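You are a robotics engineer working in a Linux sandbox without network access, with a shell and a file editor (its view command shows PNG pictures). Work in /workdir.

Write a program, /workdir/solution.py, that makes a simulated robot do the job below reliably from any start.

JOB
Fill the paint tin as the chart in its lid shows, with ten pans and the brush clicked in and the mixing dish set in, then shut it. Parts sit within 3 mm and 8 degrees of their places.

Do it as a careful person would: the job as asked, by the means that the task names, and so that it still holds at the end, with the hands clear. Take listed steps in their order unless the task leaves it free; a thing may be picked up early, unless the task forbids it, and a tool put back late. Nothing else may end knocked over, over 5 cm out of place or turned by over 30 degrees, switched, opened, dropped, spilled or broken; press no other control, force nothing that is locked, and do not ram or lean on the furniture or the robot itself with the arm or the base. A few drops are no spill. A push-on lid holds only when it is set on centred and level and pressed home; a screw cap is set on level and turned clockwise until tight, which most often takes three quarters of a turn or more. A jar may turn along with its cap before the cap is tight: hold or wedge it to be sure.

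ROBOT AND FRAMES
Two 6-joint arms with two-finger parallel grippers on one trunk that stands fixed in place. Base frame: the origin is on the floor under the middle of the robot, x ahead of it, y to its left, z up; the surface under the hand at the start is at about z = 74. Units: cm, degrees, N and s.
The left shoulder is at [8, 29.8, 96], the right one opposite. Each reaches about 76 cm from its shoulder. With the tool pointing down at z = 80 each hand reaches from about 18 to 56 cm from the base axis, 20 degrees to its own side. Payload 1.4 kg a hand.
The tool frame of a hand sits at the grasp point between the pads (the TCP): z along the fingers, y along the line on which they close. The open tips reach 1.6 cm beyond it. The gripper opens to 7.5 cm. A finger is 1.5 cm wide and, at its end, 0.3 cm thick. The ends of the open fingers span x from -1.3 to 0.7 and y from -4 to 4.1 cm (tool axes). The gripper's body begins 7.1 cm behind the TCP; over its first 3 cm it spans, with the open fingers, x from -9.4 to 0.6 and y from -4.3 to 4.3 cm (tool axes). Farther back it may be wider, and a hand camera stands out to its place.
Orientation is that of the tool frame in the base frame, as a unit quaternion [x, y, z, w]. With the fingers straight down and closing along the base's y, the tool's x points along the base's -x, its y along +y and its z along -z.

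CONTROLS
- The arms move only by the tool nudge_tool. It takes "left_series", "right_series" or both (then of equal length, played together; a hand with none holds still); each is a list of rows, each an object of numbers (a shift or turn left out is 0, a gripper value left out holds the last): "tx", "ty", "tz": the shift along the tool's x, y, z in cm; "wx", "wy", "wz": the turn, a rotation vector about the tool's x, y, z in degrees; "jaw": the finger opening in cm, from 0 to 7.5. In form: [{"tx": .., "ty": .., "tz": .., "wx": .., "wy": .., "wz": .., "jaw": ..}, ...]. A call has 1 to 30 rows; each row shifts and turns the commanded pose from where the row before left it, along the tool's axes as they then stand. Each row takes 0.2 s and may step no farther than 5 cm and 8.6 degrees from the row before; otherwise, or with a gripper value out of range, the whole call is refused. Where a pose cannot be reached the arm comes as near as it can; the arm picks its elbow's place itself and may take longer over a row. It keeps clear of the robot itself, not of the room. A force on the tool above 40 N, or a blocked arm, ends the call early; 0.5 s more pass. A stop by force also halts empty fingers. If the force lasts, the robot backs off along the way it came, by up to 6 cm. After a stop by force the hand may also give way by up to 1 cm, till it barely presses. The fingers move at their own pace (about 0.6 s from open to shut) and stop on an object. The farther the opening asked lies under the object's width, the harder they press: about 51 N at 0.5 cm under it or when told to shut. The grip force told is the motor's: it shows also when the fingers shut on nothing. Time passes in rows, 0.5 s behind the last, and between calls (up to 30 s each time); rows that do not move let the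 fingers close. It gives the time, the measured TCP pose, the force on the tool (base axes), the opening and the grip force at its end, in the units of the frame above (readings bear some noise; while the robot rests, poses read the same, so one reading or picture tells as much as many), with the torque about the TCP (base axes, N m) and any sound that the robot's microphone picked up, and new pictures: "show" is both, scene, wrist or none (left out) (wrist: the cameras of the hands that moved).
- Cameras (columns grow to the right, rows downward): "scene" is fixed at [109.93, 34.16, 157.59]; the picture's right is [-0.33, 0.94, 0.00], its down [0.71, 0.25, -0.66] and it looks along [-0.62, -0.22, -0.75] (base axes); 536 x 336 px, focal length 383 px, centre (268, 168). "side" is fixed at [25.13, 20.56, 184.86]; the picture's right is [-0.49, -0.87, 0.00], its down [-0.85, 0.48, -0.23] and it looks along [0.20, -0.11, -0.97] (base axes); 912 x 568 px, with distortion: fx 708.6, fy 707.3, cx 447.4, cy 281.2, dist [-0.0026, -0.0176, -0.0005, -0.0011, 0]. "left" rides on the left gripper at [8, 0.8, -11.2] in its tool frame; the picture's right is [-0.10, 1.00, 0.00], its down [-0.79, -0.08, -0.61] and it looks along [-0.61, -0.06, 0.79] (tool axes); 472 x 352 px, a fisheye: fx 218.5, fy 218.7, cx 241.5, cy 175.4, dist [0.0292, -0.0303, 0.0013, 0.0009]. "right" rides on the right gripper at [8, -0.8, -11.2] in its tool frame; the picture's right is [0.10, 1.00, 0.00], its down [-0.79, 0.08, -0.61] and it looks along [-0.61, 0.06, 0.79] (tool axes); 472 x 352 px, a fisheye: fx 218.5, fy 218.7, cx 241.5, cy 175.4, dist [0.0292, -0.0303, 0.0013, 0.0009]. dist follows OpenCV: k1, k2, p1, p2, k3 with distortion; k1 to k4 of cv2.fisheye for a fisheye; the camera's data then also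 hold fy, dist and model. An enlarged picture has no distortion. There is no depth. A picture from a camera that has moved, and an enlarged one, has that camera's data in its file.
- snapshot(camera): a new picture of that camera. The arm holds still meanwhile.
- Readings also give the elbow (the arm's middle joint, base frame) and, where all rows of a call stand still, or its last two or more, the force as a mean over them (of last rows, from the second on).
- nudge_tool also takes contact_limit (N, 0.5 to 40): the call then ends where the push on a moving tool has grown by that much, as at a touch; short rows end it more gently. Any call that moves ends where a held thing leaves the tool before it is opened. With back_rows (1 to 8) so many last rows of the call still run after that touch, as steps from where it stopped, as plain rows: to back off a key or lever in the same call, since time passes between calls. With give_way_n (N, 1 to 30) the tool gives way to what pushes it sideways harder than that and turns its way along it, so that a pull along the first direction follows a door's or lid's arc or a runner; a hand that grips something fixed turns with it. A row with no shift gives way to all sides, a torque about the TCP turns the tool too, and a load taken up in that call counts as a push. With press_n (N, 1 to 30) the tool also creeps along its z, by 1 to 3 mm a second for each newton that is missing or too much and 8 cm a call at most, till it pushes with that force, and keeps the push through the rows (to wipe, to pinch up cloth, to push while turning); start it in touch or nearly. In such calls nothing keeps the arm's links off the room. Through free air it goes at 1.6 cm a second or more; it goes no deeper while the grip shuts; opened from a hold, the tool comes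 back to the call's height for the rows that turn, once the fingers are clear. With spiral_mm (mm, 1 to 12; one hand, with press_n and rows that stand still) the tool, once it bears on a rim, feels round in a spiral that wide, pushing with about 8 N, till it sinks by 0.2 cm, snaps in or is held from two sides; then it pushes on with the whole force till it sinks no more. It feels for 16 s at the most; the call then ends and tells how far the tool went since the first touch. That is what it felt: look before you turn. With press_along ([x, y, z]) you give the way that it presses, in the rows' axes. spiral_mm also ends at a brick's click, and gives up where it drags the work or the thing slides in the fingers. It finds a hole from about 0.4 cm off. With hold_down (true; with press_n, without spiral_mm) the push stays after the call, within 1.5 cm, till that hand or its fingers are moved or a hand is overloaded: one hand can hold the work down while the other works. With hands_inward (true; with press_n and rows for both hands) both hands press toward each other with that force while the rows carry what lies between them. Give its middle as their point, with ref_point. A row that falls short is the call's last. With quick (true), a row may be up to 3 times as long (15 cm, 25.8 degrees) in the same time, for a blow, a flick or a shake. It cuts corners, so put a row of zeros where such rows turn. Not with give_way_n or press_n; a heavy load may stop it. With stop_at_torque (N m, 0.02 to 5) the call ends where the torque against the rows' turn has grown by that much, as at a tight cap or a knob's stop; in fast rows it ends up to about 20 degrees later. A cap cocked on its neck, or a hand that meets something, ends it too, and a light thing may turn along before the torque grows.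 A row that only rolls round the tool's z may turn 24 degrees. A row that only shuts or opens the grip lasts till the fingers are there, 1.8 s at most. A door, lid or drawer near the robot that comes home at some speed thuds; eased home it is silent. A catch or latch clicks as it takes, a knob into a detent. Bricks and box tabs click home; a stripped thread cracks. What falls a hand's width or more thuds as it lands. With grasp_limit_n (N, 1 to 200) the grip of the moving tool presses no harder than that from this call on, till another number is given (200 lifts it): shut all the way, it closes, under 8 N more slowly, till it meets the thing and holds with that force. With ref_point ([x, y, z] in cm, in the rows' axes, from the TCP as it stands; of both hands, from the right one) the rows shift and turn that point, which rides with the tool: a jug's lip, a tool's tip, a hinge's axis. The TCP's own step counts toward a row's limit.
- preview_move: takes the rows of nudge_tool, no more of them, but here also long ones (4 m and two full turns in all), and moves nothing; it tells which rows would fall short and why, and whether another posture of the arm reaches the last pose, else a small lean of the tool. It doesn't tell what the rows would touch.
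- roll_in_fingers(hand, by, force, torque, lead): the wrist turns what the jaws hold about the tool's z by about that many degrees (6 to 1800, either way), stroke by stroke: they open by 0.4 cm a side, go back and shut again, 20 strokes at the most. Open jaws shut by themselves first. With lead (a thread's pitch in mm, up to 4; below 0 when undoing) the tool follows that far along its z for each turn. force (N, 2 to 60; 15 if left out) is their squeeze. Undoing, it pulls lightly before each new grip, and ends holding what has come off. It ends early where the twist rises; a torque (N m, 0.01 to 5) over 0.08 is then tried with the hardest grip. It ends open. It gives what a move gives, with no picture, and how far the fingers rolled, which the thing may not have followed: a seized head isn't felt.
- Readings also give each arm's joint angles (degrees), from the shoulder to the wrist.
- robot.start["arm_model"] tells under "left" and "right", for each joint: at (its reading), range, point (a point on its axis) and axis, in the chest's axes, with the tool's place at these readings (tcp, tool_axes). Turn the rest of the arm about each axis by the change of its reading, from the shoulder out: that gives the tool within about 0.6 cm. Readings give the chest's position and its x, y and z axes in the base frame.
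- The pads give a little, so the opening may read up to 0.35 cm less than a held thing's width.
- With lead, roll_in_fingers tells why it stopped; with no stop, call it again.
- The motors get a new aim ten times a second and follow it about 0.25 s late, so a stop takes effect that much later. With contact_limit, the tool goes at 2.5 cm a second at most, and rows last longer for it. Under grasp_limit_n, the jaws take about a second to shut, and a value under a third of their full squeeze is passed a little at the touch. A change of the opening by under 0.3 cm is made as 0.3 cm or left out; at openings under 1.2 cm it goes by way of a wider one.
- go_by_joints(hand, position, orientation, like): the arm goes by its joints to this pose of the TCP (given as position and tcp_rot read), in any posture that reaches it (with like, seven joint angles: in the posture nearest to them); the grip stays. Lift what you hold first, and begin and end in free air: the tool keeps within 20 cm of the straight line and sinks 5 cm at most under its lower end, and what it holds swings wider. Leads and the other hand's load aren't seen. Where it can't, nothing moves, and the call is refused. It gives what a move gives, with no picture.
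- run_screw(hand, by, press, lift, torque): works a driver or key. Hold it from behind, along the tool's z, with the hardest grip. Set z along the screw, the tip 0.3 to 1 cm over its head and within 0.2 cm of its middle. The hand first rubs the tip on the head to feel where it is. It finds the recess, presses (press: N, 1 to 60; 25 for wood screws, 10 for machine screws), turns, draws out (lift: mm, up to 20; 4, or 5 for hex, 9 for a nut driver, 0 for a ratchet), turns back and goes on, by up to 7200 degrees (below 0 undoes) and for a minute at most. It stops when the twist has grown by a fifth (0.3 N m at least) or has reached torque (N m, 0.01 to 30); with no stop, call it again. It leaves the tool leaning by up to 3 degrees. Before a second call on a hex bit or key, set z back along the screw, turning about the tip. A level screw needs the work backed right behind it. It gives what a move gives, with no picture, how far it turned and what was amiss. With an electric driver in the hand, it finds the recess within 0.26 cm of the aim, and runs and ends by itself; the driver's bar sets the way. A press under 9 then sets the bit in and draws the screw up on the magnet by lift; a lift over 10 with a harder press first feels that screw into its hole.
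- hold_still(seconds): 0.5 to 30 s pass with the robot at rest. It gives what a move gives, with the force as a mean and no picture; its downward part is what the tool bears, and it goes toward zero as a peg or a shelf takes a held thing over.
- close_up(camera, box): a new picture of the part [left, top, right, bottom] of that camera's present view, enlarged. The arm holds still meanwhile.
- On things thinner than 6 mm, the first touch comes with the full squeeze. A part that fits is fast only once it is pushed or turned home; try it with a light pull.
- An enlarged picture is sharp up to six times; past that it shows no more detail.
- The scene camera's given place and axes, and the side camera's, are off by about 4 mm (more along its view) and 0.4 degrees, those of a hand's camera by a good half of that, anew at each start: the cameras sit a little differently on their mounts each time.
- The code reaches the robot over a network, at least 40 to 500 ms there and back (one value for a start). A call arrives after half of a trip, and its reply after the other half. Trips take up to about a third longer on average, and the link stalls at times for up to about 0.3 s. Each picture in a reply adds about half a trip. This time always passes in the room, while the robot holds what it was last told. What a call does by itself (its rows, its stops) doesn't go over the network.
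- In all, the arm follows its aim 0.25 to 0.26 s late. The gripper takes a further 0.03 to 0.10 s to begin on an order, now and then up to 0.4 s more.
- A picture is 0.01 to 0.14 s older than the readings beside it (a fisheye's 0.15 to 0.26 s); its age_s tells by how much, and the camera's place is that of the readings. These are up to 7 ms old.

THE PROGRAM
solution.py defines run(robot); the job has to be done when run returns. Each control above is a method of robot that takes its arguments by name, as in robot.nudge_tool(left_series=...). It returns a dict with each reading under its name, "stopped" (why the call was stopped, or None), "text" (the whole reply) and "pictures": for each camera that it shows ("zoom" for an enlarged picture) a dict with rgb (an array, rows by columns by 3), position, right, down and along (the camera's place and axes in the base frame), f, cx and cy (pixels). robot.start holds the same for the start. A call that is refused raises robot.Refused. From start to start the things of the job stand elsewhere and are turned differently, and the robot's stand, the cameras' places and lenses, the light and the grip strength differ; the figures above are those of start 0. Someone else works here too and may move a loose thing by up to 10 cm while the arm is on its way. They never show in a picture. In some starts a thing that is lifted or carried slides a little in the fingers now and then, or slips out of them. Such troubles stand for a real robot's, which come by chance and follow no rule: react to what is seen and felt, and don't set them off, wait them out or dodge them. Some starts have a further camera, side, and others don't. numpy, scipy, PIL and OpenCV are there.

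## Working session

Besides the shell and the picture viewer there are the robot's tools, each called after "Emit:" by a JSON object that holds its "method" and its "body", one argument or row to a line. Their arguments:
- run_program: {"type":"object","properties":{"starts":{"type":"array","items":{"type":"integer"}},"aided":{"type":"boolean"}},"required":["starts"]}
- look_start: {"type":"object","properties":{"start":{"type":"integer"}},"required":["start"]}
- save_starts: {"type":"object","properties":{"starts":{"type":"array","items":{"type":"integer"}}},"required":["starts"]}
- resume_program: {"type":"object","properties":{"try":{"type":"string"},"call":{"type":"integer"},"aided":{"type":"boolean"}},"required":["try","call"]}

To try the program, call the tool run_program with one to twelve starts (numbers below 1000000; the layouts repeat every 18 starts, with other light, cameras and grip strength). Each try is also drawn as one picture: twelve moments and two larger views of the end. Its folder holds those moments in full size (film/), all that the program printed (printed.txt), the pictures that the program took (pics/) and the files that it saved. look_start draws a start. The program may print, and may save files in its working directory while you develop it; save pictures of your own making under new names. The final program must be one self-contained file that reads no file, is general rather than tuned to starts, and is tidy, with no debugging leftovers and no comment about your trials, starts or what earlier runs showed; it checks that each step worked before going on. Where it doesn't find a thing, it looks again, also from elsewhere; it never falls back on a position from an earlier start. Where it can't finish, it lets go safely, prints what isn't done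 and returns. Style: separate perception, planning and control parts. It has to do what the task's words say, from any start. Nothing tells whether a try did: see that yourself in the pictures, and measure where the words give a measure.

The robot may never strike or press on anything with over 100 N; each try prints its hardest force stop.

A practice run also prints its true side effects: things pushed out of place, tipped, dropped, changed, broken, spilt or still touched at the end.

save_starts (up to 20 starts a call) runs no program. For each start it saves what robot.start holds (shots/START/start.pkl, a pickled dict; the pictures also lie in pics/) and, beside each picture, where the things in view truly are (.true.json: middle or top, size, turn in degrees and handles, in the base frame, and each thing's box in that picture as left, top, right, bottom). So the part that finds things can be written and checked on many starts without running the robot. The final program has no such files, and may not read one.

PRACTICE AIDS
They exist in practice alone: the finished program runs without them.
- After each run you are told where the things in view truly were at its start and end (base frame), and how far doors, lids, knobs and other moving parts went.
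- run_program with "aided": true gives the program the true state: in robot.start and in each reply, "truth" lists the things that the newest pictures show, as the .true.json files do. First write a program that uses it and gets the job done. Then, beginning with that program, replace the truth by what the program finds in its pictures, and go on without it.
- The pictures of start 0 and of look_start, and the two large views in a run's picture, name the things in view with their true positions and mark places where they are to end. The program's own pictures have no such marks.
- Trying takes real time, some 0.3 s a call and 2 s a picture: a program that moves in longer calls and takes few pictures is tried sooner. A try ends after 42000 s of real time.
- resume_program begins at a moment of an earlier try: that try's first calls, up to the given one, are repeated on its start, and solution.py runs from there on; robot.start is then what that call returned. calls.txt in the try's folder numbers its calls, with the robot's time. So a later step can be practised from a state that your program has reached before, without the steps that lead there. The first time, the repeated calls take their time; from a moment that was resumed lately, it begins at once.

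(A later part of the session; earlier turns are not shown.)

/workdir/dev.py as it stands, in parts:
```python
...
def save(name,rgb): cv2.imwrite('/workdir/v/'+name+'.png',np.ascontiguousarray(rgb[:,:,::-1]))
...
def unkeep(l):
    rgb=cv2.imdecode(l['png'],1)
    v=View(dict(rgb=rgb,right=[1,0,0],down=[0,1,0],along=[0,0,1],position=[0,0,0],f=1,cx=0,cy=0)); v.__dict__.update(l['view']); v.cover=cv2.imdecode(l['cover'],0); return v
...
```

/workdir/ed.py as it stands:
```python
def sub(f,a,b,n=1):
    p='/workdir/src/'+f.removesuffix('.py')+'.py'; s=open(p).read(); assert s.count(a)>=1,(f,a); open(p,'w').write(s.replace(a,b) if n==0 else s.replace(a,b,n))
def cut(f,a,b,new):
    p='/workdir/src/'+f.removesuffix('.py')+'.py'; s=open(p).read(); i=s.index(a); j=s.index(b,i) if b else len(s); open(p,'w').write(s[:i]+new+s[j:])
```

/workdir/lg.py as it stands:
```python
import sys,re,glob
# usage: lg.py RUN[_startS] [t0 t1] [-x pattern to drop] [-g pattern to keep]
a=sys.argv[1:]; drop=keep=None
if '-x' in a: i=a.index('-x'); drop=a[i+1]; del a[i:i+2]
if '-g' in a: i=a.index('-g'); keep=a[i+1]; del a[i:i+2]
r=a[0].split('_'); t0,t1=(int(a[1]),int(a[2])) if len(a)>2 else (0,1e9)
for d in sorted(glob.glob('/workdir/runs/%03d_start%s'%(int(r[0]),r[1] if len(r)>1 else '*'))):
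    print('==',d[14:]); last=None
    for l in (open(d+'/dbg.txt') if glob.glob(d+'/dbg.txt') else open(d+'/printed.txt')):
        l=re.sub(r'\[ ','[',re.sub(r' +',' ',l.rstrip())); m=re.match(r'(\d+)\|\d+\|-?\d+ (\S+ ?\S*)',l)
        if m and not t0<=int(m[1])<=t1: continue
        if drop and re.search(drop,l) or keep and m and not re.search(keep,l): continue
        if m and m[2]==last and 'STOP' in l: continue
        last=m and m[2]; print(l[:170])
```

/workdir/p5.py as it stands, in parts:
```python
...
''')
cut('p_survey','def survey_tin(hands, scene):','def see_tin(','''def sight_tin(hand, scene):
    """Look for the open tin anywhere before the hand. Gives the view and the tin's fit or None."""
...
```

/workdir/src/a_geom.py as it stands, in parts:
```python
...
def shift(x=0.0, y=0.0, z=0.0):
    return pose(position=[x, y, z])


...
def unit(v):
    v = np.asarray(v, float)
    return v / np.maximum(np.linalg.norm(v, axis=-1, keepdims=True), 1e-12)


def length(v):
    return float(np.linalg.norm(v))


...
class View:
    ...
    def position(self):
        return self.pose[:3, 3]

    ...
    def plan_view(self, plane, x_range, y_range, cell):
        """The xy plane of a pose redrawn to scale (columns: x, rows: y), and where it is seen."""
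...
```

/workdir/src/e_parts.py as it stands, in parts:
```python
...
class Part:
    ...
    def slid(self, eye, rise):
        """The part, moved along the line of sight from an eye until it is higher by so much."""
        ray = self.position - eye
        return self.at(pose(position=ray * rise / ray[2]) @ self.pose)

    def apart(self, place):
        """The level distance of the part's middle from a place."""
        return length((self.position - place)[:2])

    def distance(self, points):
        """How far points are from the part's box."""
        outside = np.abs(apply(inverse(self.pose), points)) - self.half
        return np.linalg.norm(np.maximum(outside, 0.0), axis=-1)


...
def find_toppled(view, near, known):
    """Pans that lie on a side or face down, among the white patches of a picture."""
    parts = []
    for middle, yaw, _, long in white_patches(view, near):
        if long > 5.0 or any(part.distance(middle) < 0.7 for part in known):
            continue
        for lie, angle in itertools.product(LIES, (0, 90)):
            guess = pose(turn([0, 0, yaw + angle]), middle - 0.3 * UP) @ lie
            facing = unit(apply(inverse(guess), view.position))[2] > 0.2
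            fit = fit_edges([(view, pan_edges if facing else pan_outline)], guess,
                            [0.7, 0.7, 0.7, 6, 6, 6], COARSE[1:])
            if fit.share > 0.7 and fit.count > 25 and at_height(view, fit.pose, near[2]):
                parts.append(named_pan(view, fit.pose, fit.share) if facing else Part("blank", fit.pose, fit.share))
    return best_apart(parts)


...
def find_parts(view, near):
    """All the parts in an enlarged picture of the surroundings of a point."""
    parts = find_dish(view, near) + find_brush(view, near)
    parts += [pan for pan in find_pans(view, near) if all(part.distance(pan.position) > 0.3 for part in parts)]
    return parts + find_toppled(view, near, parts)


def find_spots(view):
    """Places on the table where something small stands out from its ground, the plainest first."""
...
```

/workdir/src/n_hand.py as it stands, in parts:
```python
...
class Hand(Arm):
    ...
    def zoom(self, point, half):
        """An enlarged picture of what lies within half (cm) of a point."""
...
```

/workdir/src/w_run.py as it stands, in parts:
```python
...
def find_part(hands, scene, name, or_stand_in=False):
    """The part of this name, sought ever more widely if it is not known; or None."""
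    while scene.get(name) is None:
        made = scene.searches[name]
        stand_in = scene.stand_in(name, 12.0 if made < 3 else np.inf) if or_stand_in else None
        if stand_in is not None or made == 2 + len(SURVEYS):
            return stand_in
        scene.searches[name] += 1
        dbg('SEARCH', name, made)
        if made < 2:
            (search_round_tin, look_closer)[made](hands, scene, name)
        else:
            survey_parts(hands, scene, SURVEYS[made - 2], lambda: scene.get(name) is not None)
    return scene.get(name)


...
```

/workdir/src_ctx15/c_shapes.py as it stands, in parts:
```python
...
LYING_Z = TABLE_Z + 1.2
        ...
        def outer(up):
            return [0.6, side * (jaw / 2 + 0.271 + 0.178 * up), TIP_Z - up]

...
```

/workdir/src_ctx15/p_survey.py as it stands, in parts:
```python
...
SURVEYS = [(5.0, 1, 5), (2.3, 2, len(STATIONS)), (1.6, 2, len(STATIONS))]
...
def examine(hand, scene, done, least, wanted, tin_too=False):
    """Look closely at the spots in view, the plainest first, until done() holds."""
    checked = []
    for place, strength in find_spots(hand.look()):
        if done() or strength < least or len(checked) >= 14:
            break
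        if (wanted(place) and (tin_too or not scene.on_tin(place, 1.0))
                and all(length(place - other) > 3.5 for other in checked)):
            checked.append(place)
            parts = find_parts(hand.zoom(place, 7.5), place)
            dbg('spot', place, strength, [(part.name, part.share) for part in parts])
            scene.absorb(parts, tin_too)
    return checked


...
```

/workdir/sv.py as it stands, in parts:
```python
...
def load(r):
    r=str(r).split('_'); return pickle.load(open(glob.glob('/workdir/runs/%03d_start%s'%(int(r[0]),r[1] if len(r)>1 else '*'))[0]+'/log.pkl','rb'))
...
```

```bash
cd /workdir && python3 lg.py 57_79 0 60 | cut -c1-130; python3 lg.py 57_79 789 915 | cut -c1-110 | grep -v "()$"; python3 lg.py 57_79 1190 1200; cat sv.py
```

```text
== 057_start79
8|8|1 fingers 0.88 [0.05 -0.03 -0.09]
13|14|3 fingers 0.86 [0.07 0.18 0.04]
16|18|5 tin (1.00 352 [45. 6.82 74.25] (yellow orange red pink purple blue teal green brown black))
20|22|7 tin (1.00 409 [44.19 8.23 74.57] (yellow orange red pink purple blue teal green brown black))
24|26|9 spot [53.36 45.96 75.2 ] 30.11 ((yellow 0.99))
24|27|10 spot [56.06 7.86 75.2 ] 22.93 ((orange 0.91))
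24|28|11 spot [54.26 23.16 75.2 ] 20.61 ((green 1.00) (grey 0.99) (purple 0.98))
24|29|12 spot [48.26 36.36 75.2 ] 17.67 ((dish 0.93) (grey 0.98) (blank 0.93))
24|30|13 spot [65.66 30.96 75.2 ] 11.72 ((red 0.81))
24|31|14 spot [60.56 44.16 75.2 ] 7.28 ((brush 0.83) (yellow 1.00))
24|32|15 spot [39.86 49.56 75.2 ] 5.33 ()
31|36|17 spot [49.61 -22.27 75.2 ] 23.57 ((pink 0.99) (blank 0.93))
31|37|18 spot [37.91 27.23 75.2 ] 13.79 ((blank 0.83))
31|38|19 spot [44.21 -8.47 75.2 ] 10.06 ((pink 0.98) (blue 0.94) (blank 1.00))
31|39|20 spot [57.71 -3.67 75.2 ] 10.02 ((teal 0.91) (brown 0.82) (brown 0.60))
31|40|21 spot [60.41 40.13 75.2 ] 7.93 ()
43|46|23 spot [48.47 -25.4 75.2 ] 23.83 ((blank 0.93))
43|47|24 spot [38.57 -30.2 75.2 ] 12.29 ((blank 0.92))
43|48|25 spot [68.27 -40.1 75.2 ] 5.60 ()
48|52|27 spot [31.21 -53.35 75.2 ] 8.71 ()
48|53|28 spot [41.11 -39.85 75.2 ] 5.19 ()
54|58|29 MISSING (black) ([1. 0.02 0. ] 71.05)
54|58|29 PART yellow 0 yellow [53.39 46.1 74.42]
59|61|30 hover yellow ((yellow 1.00)) [-1.25 -1.34 0.66 -0.19 -1.13 -0.53]
59|61|30 plan 1.69 -3 0.00 3.00 True
== 057_start79
789|580|200 see tin (1.00 315 [-0.03 0.18 0.12 0.05 0.13 0.11] [0.22])
789|581|201 seated brown (1.00 [0.04 -0.1 0.09 -0.37 -0.13 -0.56])
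789|581|201 DONE brown True True
789|581|201 SEARCH black 0
799|586|202 see tin (1.00 352 [1.73 -0.05 -0.67 0.51 -2.28 3.49] [0.24])
801|591|205 see tin (1.00 353 [-0.54 0.06 -0. 0.12 0.5 0.05] [0.2])
801|595|209 spot [49.02 15.34 75.2 ] 7.70 ((blank 0.79))
801|596|210 spot [49.32 -0.26 75.2 ] 5.64 ((teal 0.89) (green 0.87) (brown 0.81) (blue 0.75) (yellow 0.68))
801|597|211 spot [41.82 0.64 75.2 ] 3.08 ((orange 0.88) (teal 0.87) (red 0.83) (pink 0.79) (blue 0.74) (yellow
801|598|212 spot [42.12 9.64 75.2 ] 2.74 ((orange 0.86) (teal 0.86) (green 0.85) (purple 0.84) (red 0.84) (bro
801|599|213 spot [48.12 5.14 75.2 ] 2.40 ((green 0.88) (orange 0.87) (teal 0.86) (red 0.81) (brown 0.81) (pink
801|600|214 spot [29.22 9.94 75.2 ] 2.26 ((pink 0.78) (purple 0.77))
801|602|216 spot [41.82 5.14 75.2 ] 2.16 ((orange 0.86) (purple 0.86) (teal 0.85) (green 0.85) (red 0.83) (bro
801|603|217 spot [31.92 15.34 75.2 ] 2.06 ((red 0.82) (purple 0.77) (pink 0.76))
812|606|218 see tin (1.00 262 [-0.64 -0.28 -0.12 0.89 0.31 -0.17] [-0.03])
812|608|220 spot [40.54 -5.16 75.2 ] 2.23 ((orange 0.80) (yellow 0.66) (blank 0.71))
812|611|223 spot [49.24 -0.36 75.2 ] 7.87 ((orange 0.78) (yellow 0.76) (brown 0.74) (blue 0.72) (green 0.72) (
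812|612|224 spot [41.74 -0.36 75.2 ] 2.78 ((orange 0.77) (pink 0.76) (yellow 0.73) (red 0.71) (teal 0.69) (blu
812|613|225 spot [49.54 10.14 75.2 ] 2.48 ((purple 0.76) (brown 0.75) (green 0.72))
812|614|226 spot [30.34 0.54 75.2 ] 2.33 ((blank 0.85))
812|615|227 spot [29.74 9.24 75.2 ] 2.25 ((purple 0.61))
812|616|228 spot [29.44 4.74 75.2 ] 2.22 ((blank 0.83))
812|617|229 spot [32.14 12.84 75.2 ] 2.16 ((purple 0.71) (pink 0.71) (red 0.66) (orange 0.63) (yellow 0.59) (b
812|618|230 spot [42.34 8.94 75.2 ] 2.14 ((orange 0.76) (pink 0.76) (purple 0.75) (red 0.71) (green 0.71) (yel
812|619|231 spot [48.94 4.14 75.2 ] 2.00 ((pink 0.81) (orange 0.79) (red 0.75) (brown 0.73) (green 0.72) (teal
826|622|232 see tin (1.00 283 [1.06 0.62 0.42 -1.13 -0.57 0.24] [0.27])
826|624|234 spot [39.75 19.16 75.2 ] 3.16 ((brown 0.70) (purple 0.68) (blank 0.85) (blank 0.83))
826|625|235 spot [40.05 -3.94 75.2 ] 2.13 ((yellow 0.71))
826|627|237 spot [49.35 16.16 75.2 ] 7.33 ((blank 0.78))
826|628|238 spot [41.85 1.16 75.2 ] 3.75 ((teal 0.89) (green 0.89) (pink 0.88) (orange 0.86) (red 0.84) (blue 
826|629|239 spot [36.15 14.36 75.2 ] 3.20 ((pink 0.86) (orange 0.86) (purple 0.85) (red 0.81) (brown 0.80) (gr
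826|630|240 spot [47.55 0.86 75.2 ] 3.05 ((brown 0.92) (teal 0.89) (green 0.89) (orange 0.86) (blue 0.77) (yel
826|631|241 spot [42.15 10.16 75.2 ] 2.69 ((orange 0.89) (pink 0.87) (brown 0.85) (red 0.85) (purple 0.85) (gr
826|632|242 spot [47.85 5.66 75.2 ] 2.65 ((brown 0.93) (green 0.91) (orange 0.89) (teal 0.88) (pink 0.87) (red
826|633|243 spot [28.65 5.96 75.2 ] 2.32 ((orange 0.89) (yellow 0.74))
826|634|244 spot [41.55 5.66 75.2 ] 2.30 ((pink 0.87) (teal 0.86) (brown 0.86) (orange 0.85) (purple 0.85) (re
826|635|245 spot [33.75 1.46 75.2 ] 2.11 ((orange 0.88) (yellow 0.75))
826|636|246 spot [34.05 5.96 75.2 ] 2.10 ((orange 0.90) (pink 0.89) (red 0.86) (purple 0.85) (green 0.83) (yel
826|636|246 SEARCH black 1
843|639|247 hover grey ((grey 1.00)) [-0.64 -0.2 1.01 -1.67 0.34 179.56]
843|639|247 plan 7.10 4 0 3.00 False
849|642|248 hover brown () None
852|645|249 see tin (0.98 92 [-1.1 0.24 0.04 0.92 0.7 -0.33] [0.18])
852|648|252 spot [40.22 -5.38 75.2 ] 2.07 ((orange 0.97) (yellow 0.85) (blank 0.77))
852|650|254 spot [48.92 -0.88 75.2 ] 8.30 ((brown 0.90) (green 0.87) (yellow 0.83) (teal 0.81) (blue 0.77))
852|651|255 spot [40.82 -0.28 75.2 ] 3.18 ((red 1.00) (pink 0.99) (orange 0.98) (yellow 0.80) (blue 0.79) (tea
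852|652|256 spot [40.82 4.22 75.2 ] 2.49 ((red 0.96) (orange 0.96) (green 0.92) (brown 0.88) (yellow 0.88) (bl
852|653|257 spot [47.42 4.22 75.2 ] 2.33 ((red 0.92) (green 0.91) (brown 0.89) (orange 0.89) (teal 0.85) (blue
860|656|258 see tin (1.00 91 [-0.45 -0.54 0.03 -0.01 -0.04 0.48] [0.33])
860|658|260 spot [40.9 -5.94 75.2 ] 2.43 ((pink 0.87) (red 0.82) (purple 0.81) (orange 0.74) (green 0.69) (tea
860|661|263 spot [49.3 -1.74 75.2 ] 6.13 ((green 0.82) (brown 0.82) (yellow 0.78) (blue 0.74) (teal 0.71))
860|662|264 spot [41.5 -0.84 75.2 ] 3.15 ((pink 0.88) (red 0.82) (purple 0.77) (orange 0.75) (green 0.69) (tea
860|663|265 spot [41.5 3.66 75.2 ] 2.22 ((red 0.92) (purple 0.87) (pink 0.83) (green 0.82) (yellow 0.79) (oran
868|666|266 see tin None
868|670|270 spot [49.06 0.07 75.2 ] 6.39 ((green 0.92) (teal 0.91) (yellow 0.87) (blue 0.86) (brown 0.84) (bla
868|671|271 spot [48.46 12.37 75.2 ] 5.18 ((pink 0.86) (purple 0.83) (green 0.78) (brown 0.74) (blank 0.85) (b
868|672|272 spot [40.66 0.67 75.2 ] 3.99 ((orange 0.93) (teal 0.88) (green 0.88) (blue 0.86) (yellow 0.84) (bl
868|673|273 spot [47.26 5.17 75.2 ] 2.17 ((orange 0.93) (red 0.92) (green 0.91) (teal 0.89) (brown 0.86) (blue
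868|673|273 SEARCH black 2
881|681|277 spot [49.32 -22.12 75.2 ] 24.24 ((blank 0.93))
881|682|278 spot [38.22 26.48 75.2 ] 12.15 ((blank 0.93))
881|683|279 spot [60.12 45.38 75.2 ] 7.32 ((dish 1.00))
891|689|281 spot [48.42 -25.16 75.2 ] 22.28 ((blank 0.85))
891|690|282 spot [38.52 -30.26 75.2 ] 11.43 ((blank 0.90))
903|703|289 PART black 0 blank [49.76 -23.13 74.14]
913|708|290 hover blank ((white 1.00) (blank 0.98)) [-1.74 -1.39 -1.83 3.27 -3.03 3.73]
913|708|290 plan 8.88 -26 0 3.00 False
== 057_start79
1190|887|325 hover blank ((white 1.00)) [0.07 -0.32 0.21 -1.79 178.63 1.67]
1190|887|325 plan 9.43 -26 0 1.90 False
1190|887|325 SEARCH black 3
1195|891|327 spot [36.55 29.26 75.2 ] 6.96 ((dish 1.00))
1195|892|328 spot [36.55 34.96 75.2 ] 5.25 ((dish 1.00) (black 0.91))
1195|892|328 PART black 8 black [38.73 39.07 74.58]
1200|895|329 hover black ((black 0.99)) [0.81 -0.37 -0.93 -1.16 0.32 0.52]
1200|895|329 plan 0.04 4 0.00 3.00 True
from dev import *
import sys
def load(r):
    r=str(r).split('_'); return pickle.load(open(glob.glob('/workdir/runs/%03d_start%s'%(int(r[0]),r[1] if len(r)>1 else '*'))[0]+'/log.pkl','rb'))
if __name__=='__main__':
    L=load(sys.argv[1]); ids=[int(i) for i in sys.argv[2:]]
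    ims=[]
    for i in ids:
        im=unkeep(L[i]).rgb[:,:,::-1]; S=330 if len(ids)>4 else 472
        o=np.zeros((S,S,3),np.uint8); k=S/max(im.shape[:2]); im=cv2.resize(im,None,fx=k,fy=k,interpolation=cv2.INTER_AREA); o[:im.shape[0],:im.shape[1]]=im[:S,:S]; ims.append(o)
    mont(ims,4 if len(ids)>4 else len(ids),'v/m.png',[str(i) for i in ids])
```

```bash
cd /workdir && python3 sv.py 57_79 8 16 17 18 23 274 278 290
```

```text
(no output)
```

View /workdir/v/m.png

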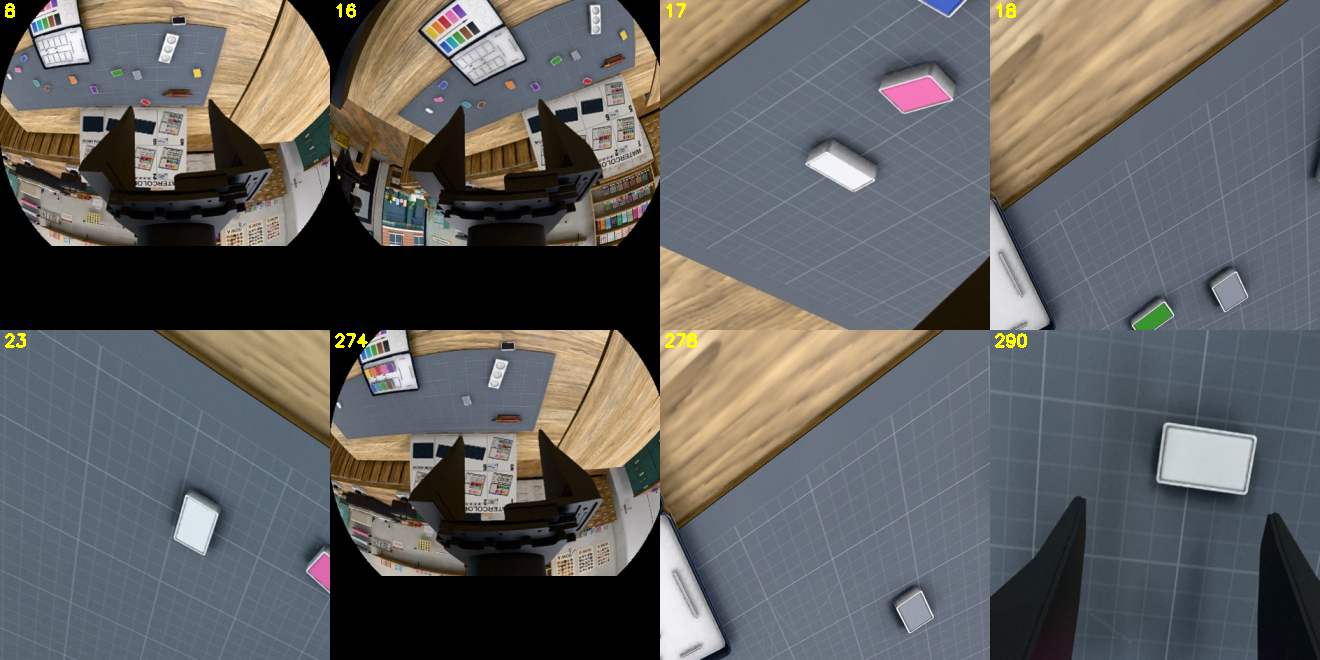

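```bash
cd /workdir && cat > t90.py <<'EOF'
from sv import *
L=load('57_79')
for i in (8,274,326):
    v=unkeep(L[i]); print(i,v.position,[ (np.round(p[:2],1).tolist(),round(float(s),1)) for p,s in find_spots(v) if length(p[:2]-[40.2,39.1])<7])
v=unkeep(L[8]); cell,span=.3,45.; plane=shift(*v.position[:2],LYING_Z)
image,seen=v.plan_view(plane,(-span,span),(-span,span),cell)
lab = cv2.cvtColor(image, cv2.COLOR_RGB2LAB)
ground = cv2.medianBlur(lab, 27).astype(np.float32)
change = lab - ground
change[..., 0] *= np.where(change[..., 0] > 0, 0.6, 0.3)
strength = cv2.GaussianBlur(np.linalg.norm(change, axis=2), (0, 0), 1.5)
grain = cv2.medianBlur(np.minimum(10 * strength, 255).astype(np.uint8), 35) / 10
s2=strength*cv2.erode(seen.astype(np.uint8), np.ones((5, 5))) / (1.5 + grain)
g=lambda a,k:np.repeat(np.clip(a*k,0,255).astype(np.uint8)[...,None],3,2)
save('m',cv2.resize(np.hstack([image,g(strength,8),g(grain,20),g(s2,30)])[60:260],None,fx=1.3,fy=1.3))
EOF
python3 t90.py
```

```text
8 [ 29.055  34.559 110.844] [([38.7, 38.8], 3.0), ([34.5, 40.9], 2.7), ([36.3, 35.5], 2.5), ([38.1, 42.7], 1.6)]
274 [ 29.062  34.61  111.152] [([36.3, 34.9], 4.1), ([36.0, 40.3], 2.3)]
326 [ 29.348  34.361 111.192] [([36.5, 35.0], 5.2), ([35.9, 40.1], 3.6)]
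```

View /workdir/v/m.png

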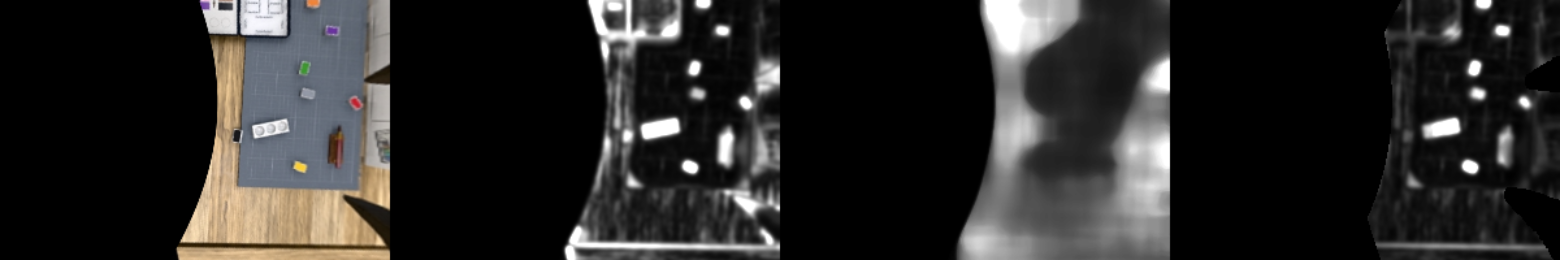

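```bash
cd /workdir && grep -c "PART .* blank" runs/05[1457]_*/dbg.txt | grep -v ":0"; cat > e6.py <<'EOF'
from ed import *
sub('w_run','''        stand_in = scene.stand_in(name, 12.0 if made < 3 else np.inf) if or_stand_in else None
        if stand_in is not None or made == 2 + len(SURVEYS):
''','''        exhausted = made == 2 + len(SURVEYS)
        stand_in = scene.stand_in(name, np.inf if exhausted else 12.0) if or_stand_in else None
        if stand_in is not None or exhausted:
''')
sub('e_parts','''        if long > 5.0 or any(part.distance(middle) < 0.7 for part in known):
''','''        ray = middle + np.outer(np.linspace(-5.0, 5.0, 21), unit(middle - view.position))
        if long > 5.0 or any(part.distance(middle) < 0.7 or part.distance(ray).min() < 0.1 for part in known):
''')
EOF
python3 e6.py; cat > t91.py <<'EOF'
from sv import *
L=load('57_79')
for i,near in ((290,[49.76,-23.13,74.14]),(294,[56.66,6.57,74.97]),(299,[56.69,9.3,75.13]),(305,[56.49,9.68,76.38])):
    v=unkeep(L[i]); print(i,[(p.name,round(p.share,2),p.position) for p in find_parts(v,np.array(near))])
EOF
python3 t91.py
```

```text
runs/051_start42/dbg.txt:28
runs/057_start79/dbg.txt:8
290 [('white', np.float64(1.0), array([ 48.482, -24.987,  75.642]))]
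294 [('blank', 0.92, array([58.121,  6.795, 75.442]))]
299 [('blank', 0.98, array([56.615,  9.102, 75.579]))]
305 [('blank', 1.0, array([58.154,  9.257, 75.756]))]
```

```bash
cd /workdir && python3 lg.py 57_83 40 200 -x 'spot|see tin' | cut -c1-140; python3 lg.py 57_87 495 660 -x 'spot|see tin' | cut -c1-140
```

```text
== 057_start83
72|53|24 MISSING () ([1. 0.02 0. ] 68.60)
72|53|24 PART yellow 0 yellow [63.45 18.18 79.72]
86|58|25 hover yellow () [-1.18 0.28 -0.01 1.56 -4.95 6.85]
86|58|25 plan 10.34 48 0 1.90 False
90|60|26 take None
95|62|26 PART yellow 1 yellow [63.67 17.26 80.48]
98|65|27 hover yellow () [0.4 -1.14 -0.29 -1.61 1.16 -2.79]
98|65|27 plan 12.19 43 8 1.90 False
102|67|28 take None
107|69|28 PART yellow 2 yellow [64.33 17.64 79.51]
111|72|29 hover yellow () [-0.6 0.67 0.15 -0.16 -2.93 4.35]
111|72|29 plan 13.10 43 -8 1.90 False
115|74|30 take None
119|76|30 PART yellow 3 yellow [64.06 17.14 80.22]
123|79|31 hover yellow () [0.5 -0.57 -0.25 -0.95 0.18 -0.15]
123|79|31 plan 14.66 43 0 1.90 False
127|81|32 take None
132|83|32 PART yellow 4 yellow [64.21 17.53 79.54]
135|86|33 hover yellow () None
140|91|36 PART yellow 5 yellow [68.29 16.46 75.44]
146|94|37 hover yellow ((yellow 0.88)) [0.5 0.44 0.11 -0.15 0.11 0.28]
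146|94|37 plan 9.39 43 0 1.90 False
150|96|38 take (0.62 12.19 [-1.04 0.18 -1.03 -0.17 -0.08 -0.08])
159|100|39 take (0.55 1.81 [0.05 -0.05 0.24 0.06 -0.28 0.19])
180|108|40 take (0.51 1.67 [0.13 -0.15 0.16 0.04 -0.04 -0.37])
186|111|41 take (0.57 0.43 [-0.09 -0.08 0.06 -0.11 0.08 0.09])
188|112|41 gripped 1.76 56.20
199|118|42 clutter 0.12 [52.96 -13.64 75.2 ]
== 057_start87
495|353|117 seated black (1.00 [-0.01 0.06 0.1 0.23 0.29 -0.34])
495|353|117 DONE black True True
495|353|117 PART brown 0 brown [61.89 -3.59 74.91]
500|356|118 hover brown ((brown 0.95)) [-0.26 0.14 0.55 0.35 0.26 0.03]
500|357|119 plan 11.33 43 8 3.00 False
503|360|120 hover brown ((brown 0.85)) [0.08 0.15 0.03 -1.14 -0.97 179.4 ]
503|361|121 plan 10.58 43 8 3.00 False
507|363|122 take (0.64 11.77 [-1.03 0.1 -0.97 -0.08 0.42 -0.12])
525|371|123 take (0.54 4.49 [0.78 0.38 -0.8 -1.64 -15.17 -0.99])
525|372|124 take (0.57 3.90 [0.72 0.36 -0.65 0.63 -11.78 0.62])
528|374|124 PART brown 1 brown [61.7 -3.87 75.5 ]
531|377|125 hover brown ((brown 0.81)) [0.09 -0.17 0.14 -0.16 0.28 -0.35]
531|378|126 plan 14.07 43 0 3.00 False
534|381|127 hover brown ((brown 0.90)) [0.19 0.06 -0.01 1.18 1.46 -179.3 ]
534|382|128 plan 13.46 43 0 3.00 False
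537|384|129 take (0.85 16.09 [-1.47 -0.43 -1.27 -0.33 -0.52 0.11])
554|392|130 take (0.72 3.00 [-0.32 0. -0.19 0.1 -0.45 -0.04])
571|400|131 take (0.72 2.34 [-0.28 -0.04 -0.13 0.22 -0.36 0.11])
587|408|132 take (0.74 2.13 [-0.41 0.14 0.03 -0.34 -0.95 -0.02])
604|416|133 take (0.74 2.19 [-0.22 0.1 -0.16 -0.13 -0.33 -0.02])
624|425|133 RISE 3.56
626|427|133 PART brown 2 brown [61.71 -4.18 75.63]
629|430|134 hover brown ((brown 0.85)) [0.27 -0.1 -0.29 -0.63 -1.53 179.71]
629|431|135 plan 16.48 43 0 3.00 False
633|434|136 hover brown ((brown 0.94)) [0.25 -0.17 0.17 0.95 1.33 -179.78]
633|435|137 plan 13.80 43 8 3.00 False
637|438|138 hover brown ((brown 0.85)) [0.22 -0.18 -0.02 0.66 0.87 -179.97]
637|439|139 plan 16.51 43 0 3.00 False
641|442|140 hover brown ((brown 0.94)) [0.22 -0.13 0.03 -0.84 -1.01 179.92]
641|443|141 plan 13.75 43 8 3.00 False
644|448|144 PART brown 3 brown [61.69 -4.17 75.52]
655|453|145 hover brown ((brown 0.98)) [0.64 -0.39 0.36 -1.7 -1.25 -2.18]
655|454|146 plan 12.32 38 8 1.90 False
658|456|147 take (0.98 14.68 [-1.25 0.02 -1.28 0.6 -0.63 -0.12])
```

```bash
cd /workdir && cat > e7.py <<'EOF'
from ed import *
sub('e_parts','''    def apart(self, place):''','''    def grounded(self, eye):
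        """The part, kept on the line of sight from an eye, at a height at which it can lie."""
        return self.slid(eye, np.clip(self.position[2], LYING_Z - 2.0, LYING_Z + 2.0) - self.position[2])

    def apart(self, place):''')
sub('p_survey','''            parts = find_parts(hand.zoom(place, 7.5), place)
''','''            view = hand.zoom(place, 7.5)
            parts = [part.grounded(view.position) for part in find_parts(view, place)]
''')
EOF
python3 e7.py; grep -n "LYING_Z =\|TABLE_Z =" src/*.py; python3 lint.py | tail -1; grep -h "PART" runs/05[457]_*/dbg.txt | awk '$4==0' | sed 's/.*\[//; s/\]//' | awk '{print $3}' | sort -n | awk '{a[NR]=$1} END{print a[1],a[2],a[3],a[int(NR*.02)],a[int(NR*.1)],a[int(NR*.5)],a[int(NR*.9)],a[int(NR*.98)],a[NR-2],a[NR-1],a[NR],NR}'; python3 build.py src/x2.py
```

```text
src/c_shapes.py:23:TABLE_Z = 74.0
src/c_shapes.py:24:LYING_Z = TABLE_Z + 1.2
2818 lines
71.42 71.67 71.93 73.47 74.2 75.45 76.91 77.46 78.7 79.58 79.72 432
```

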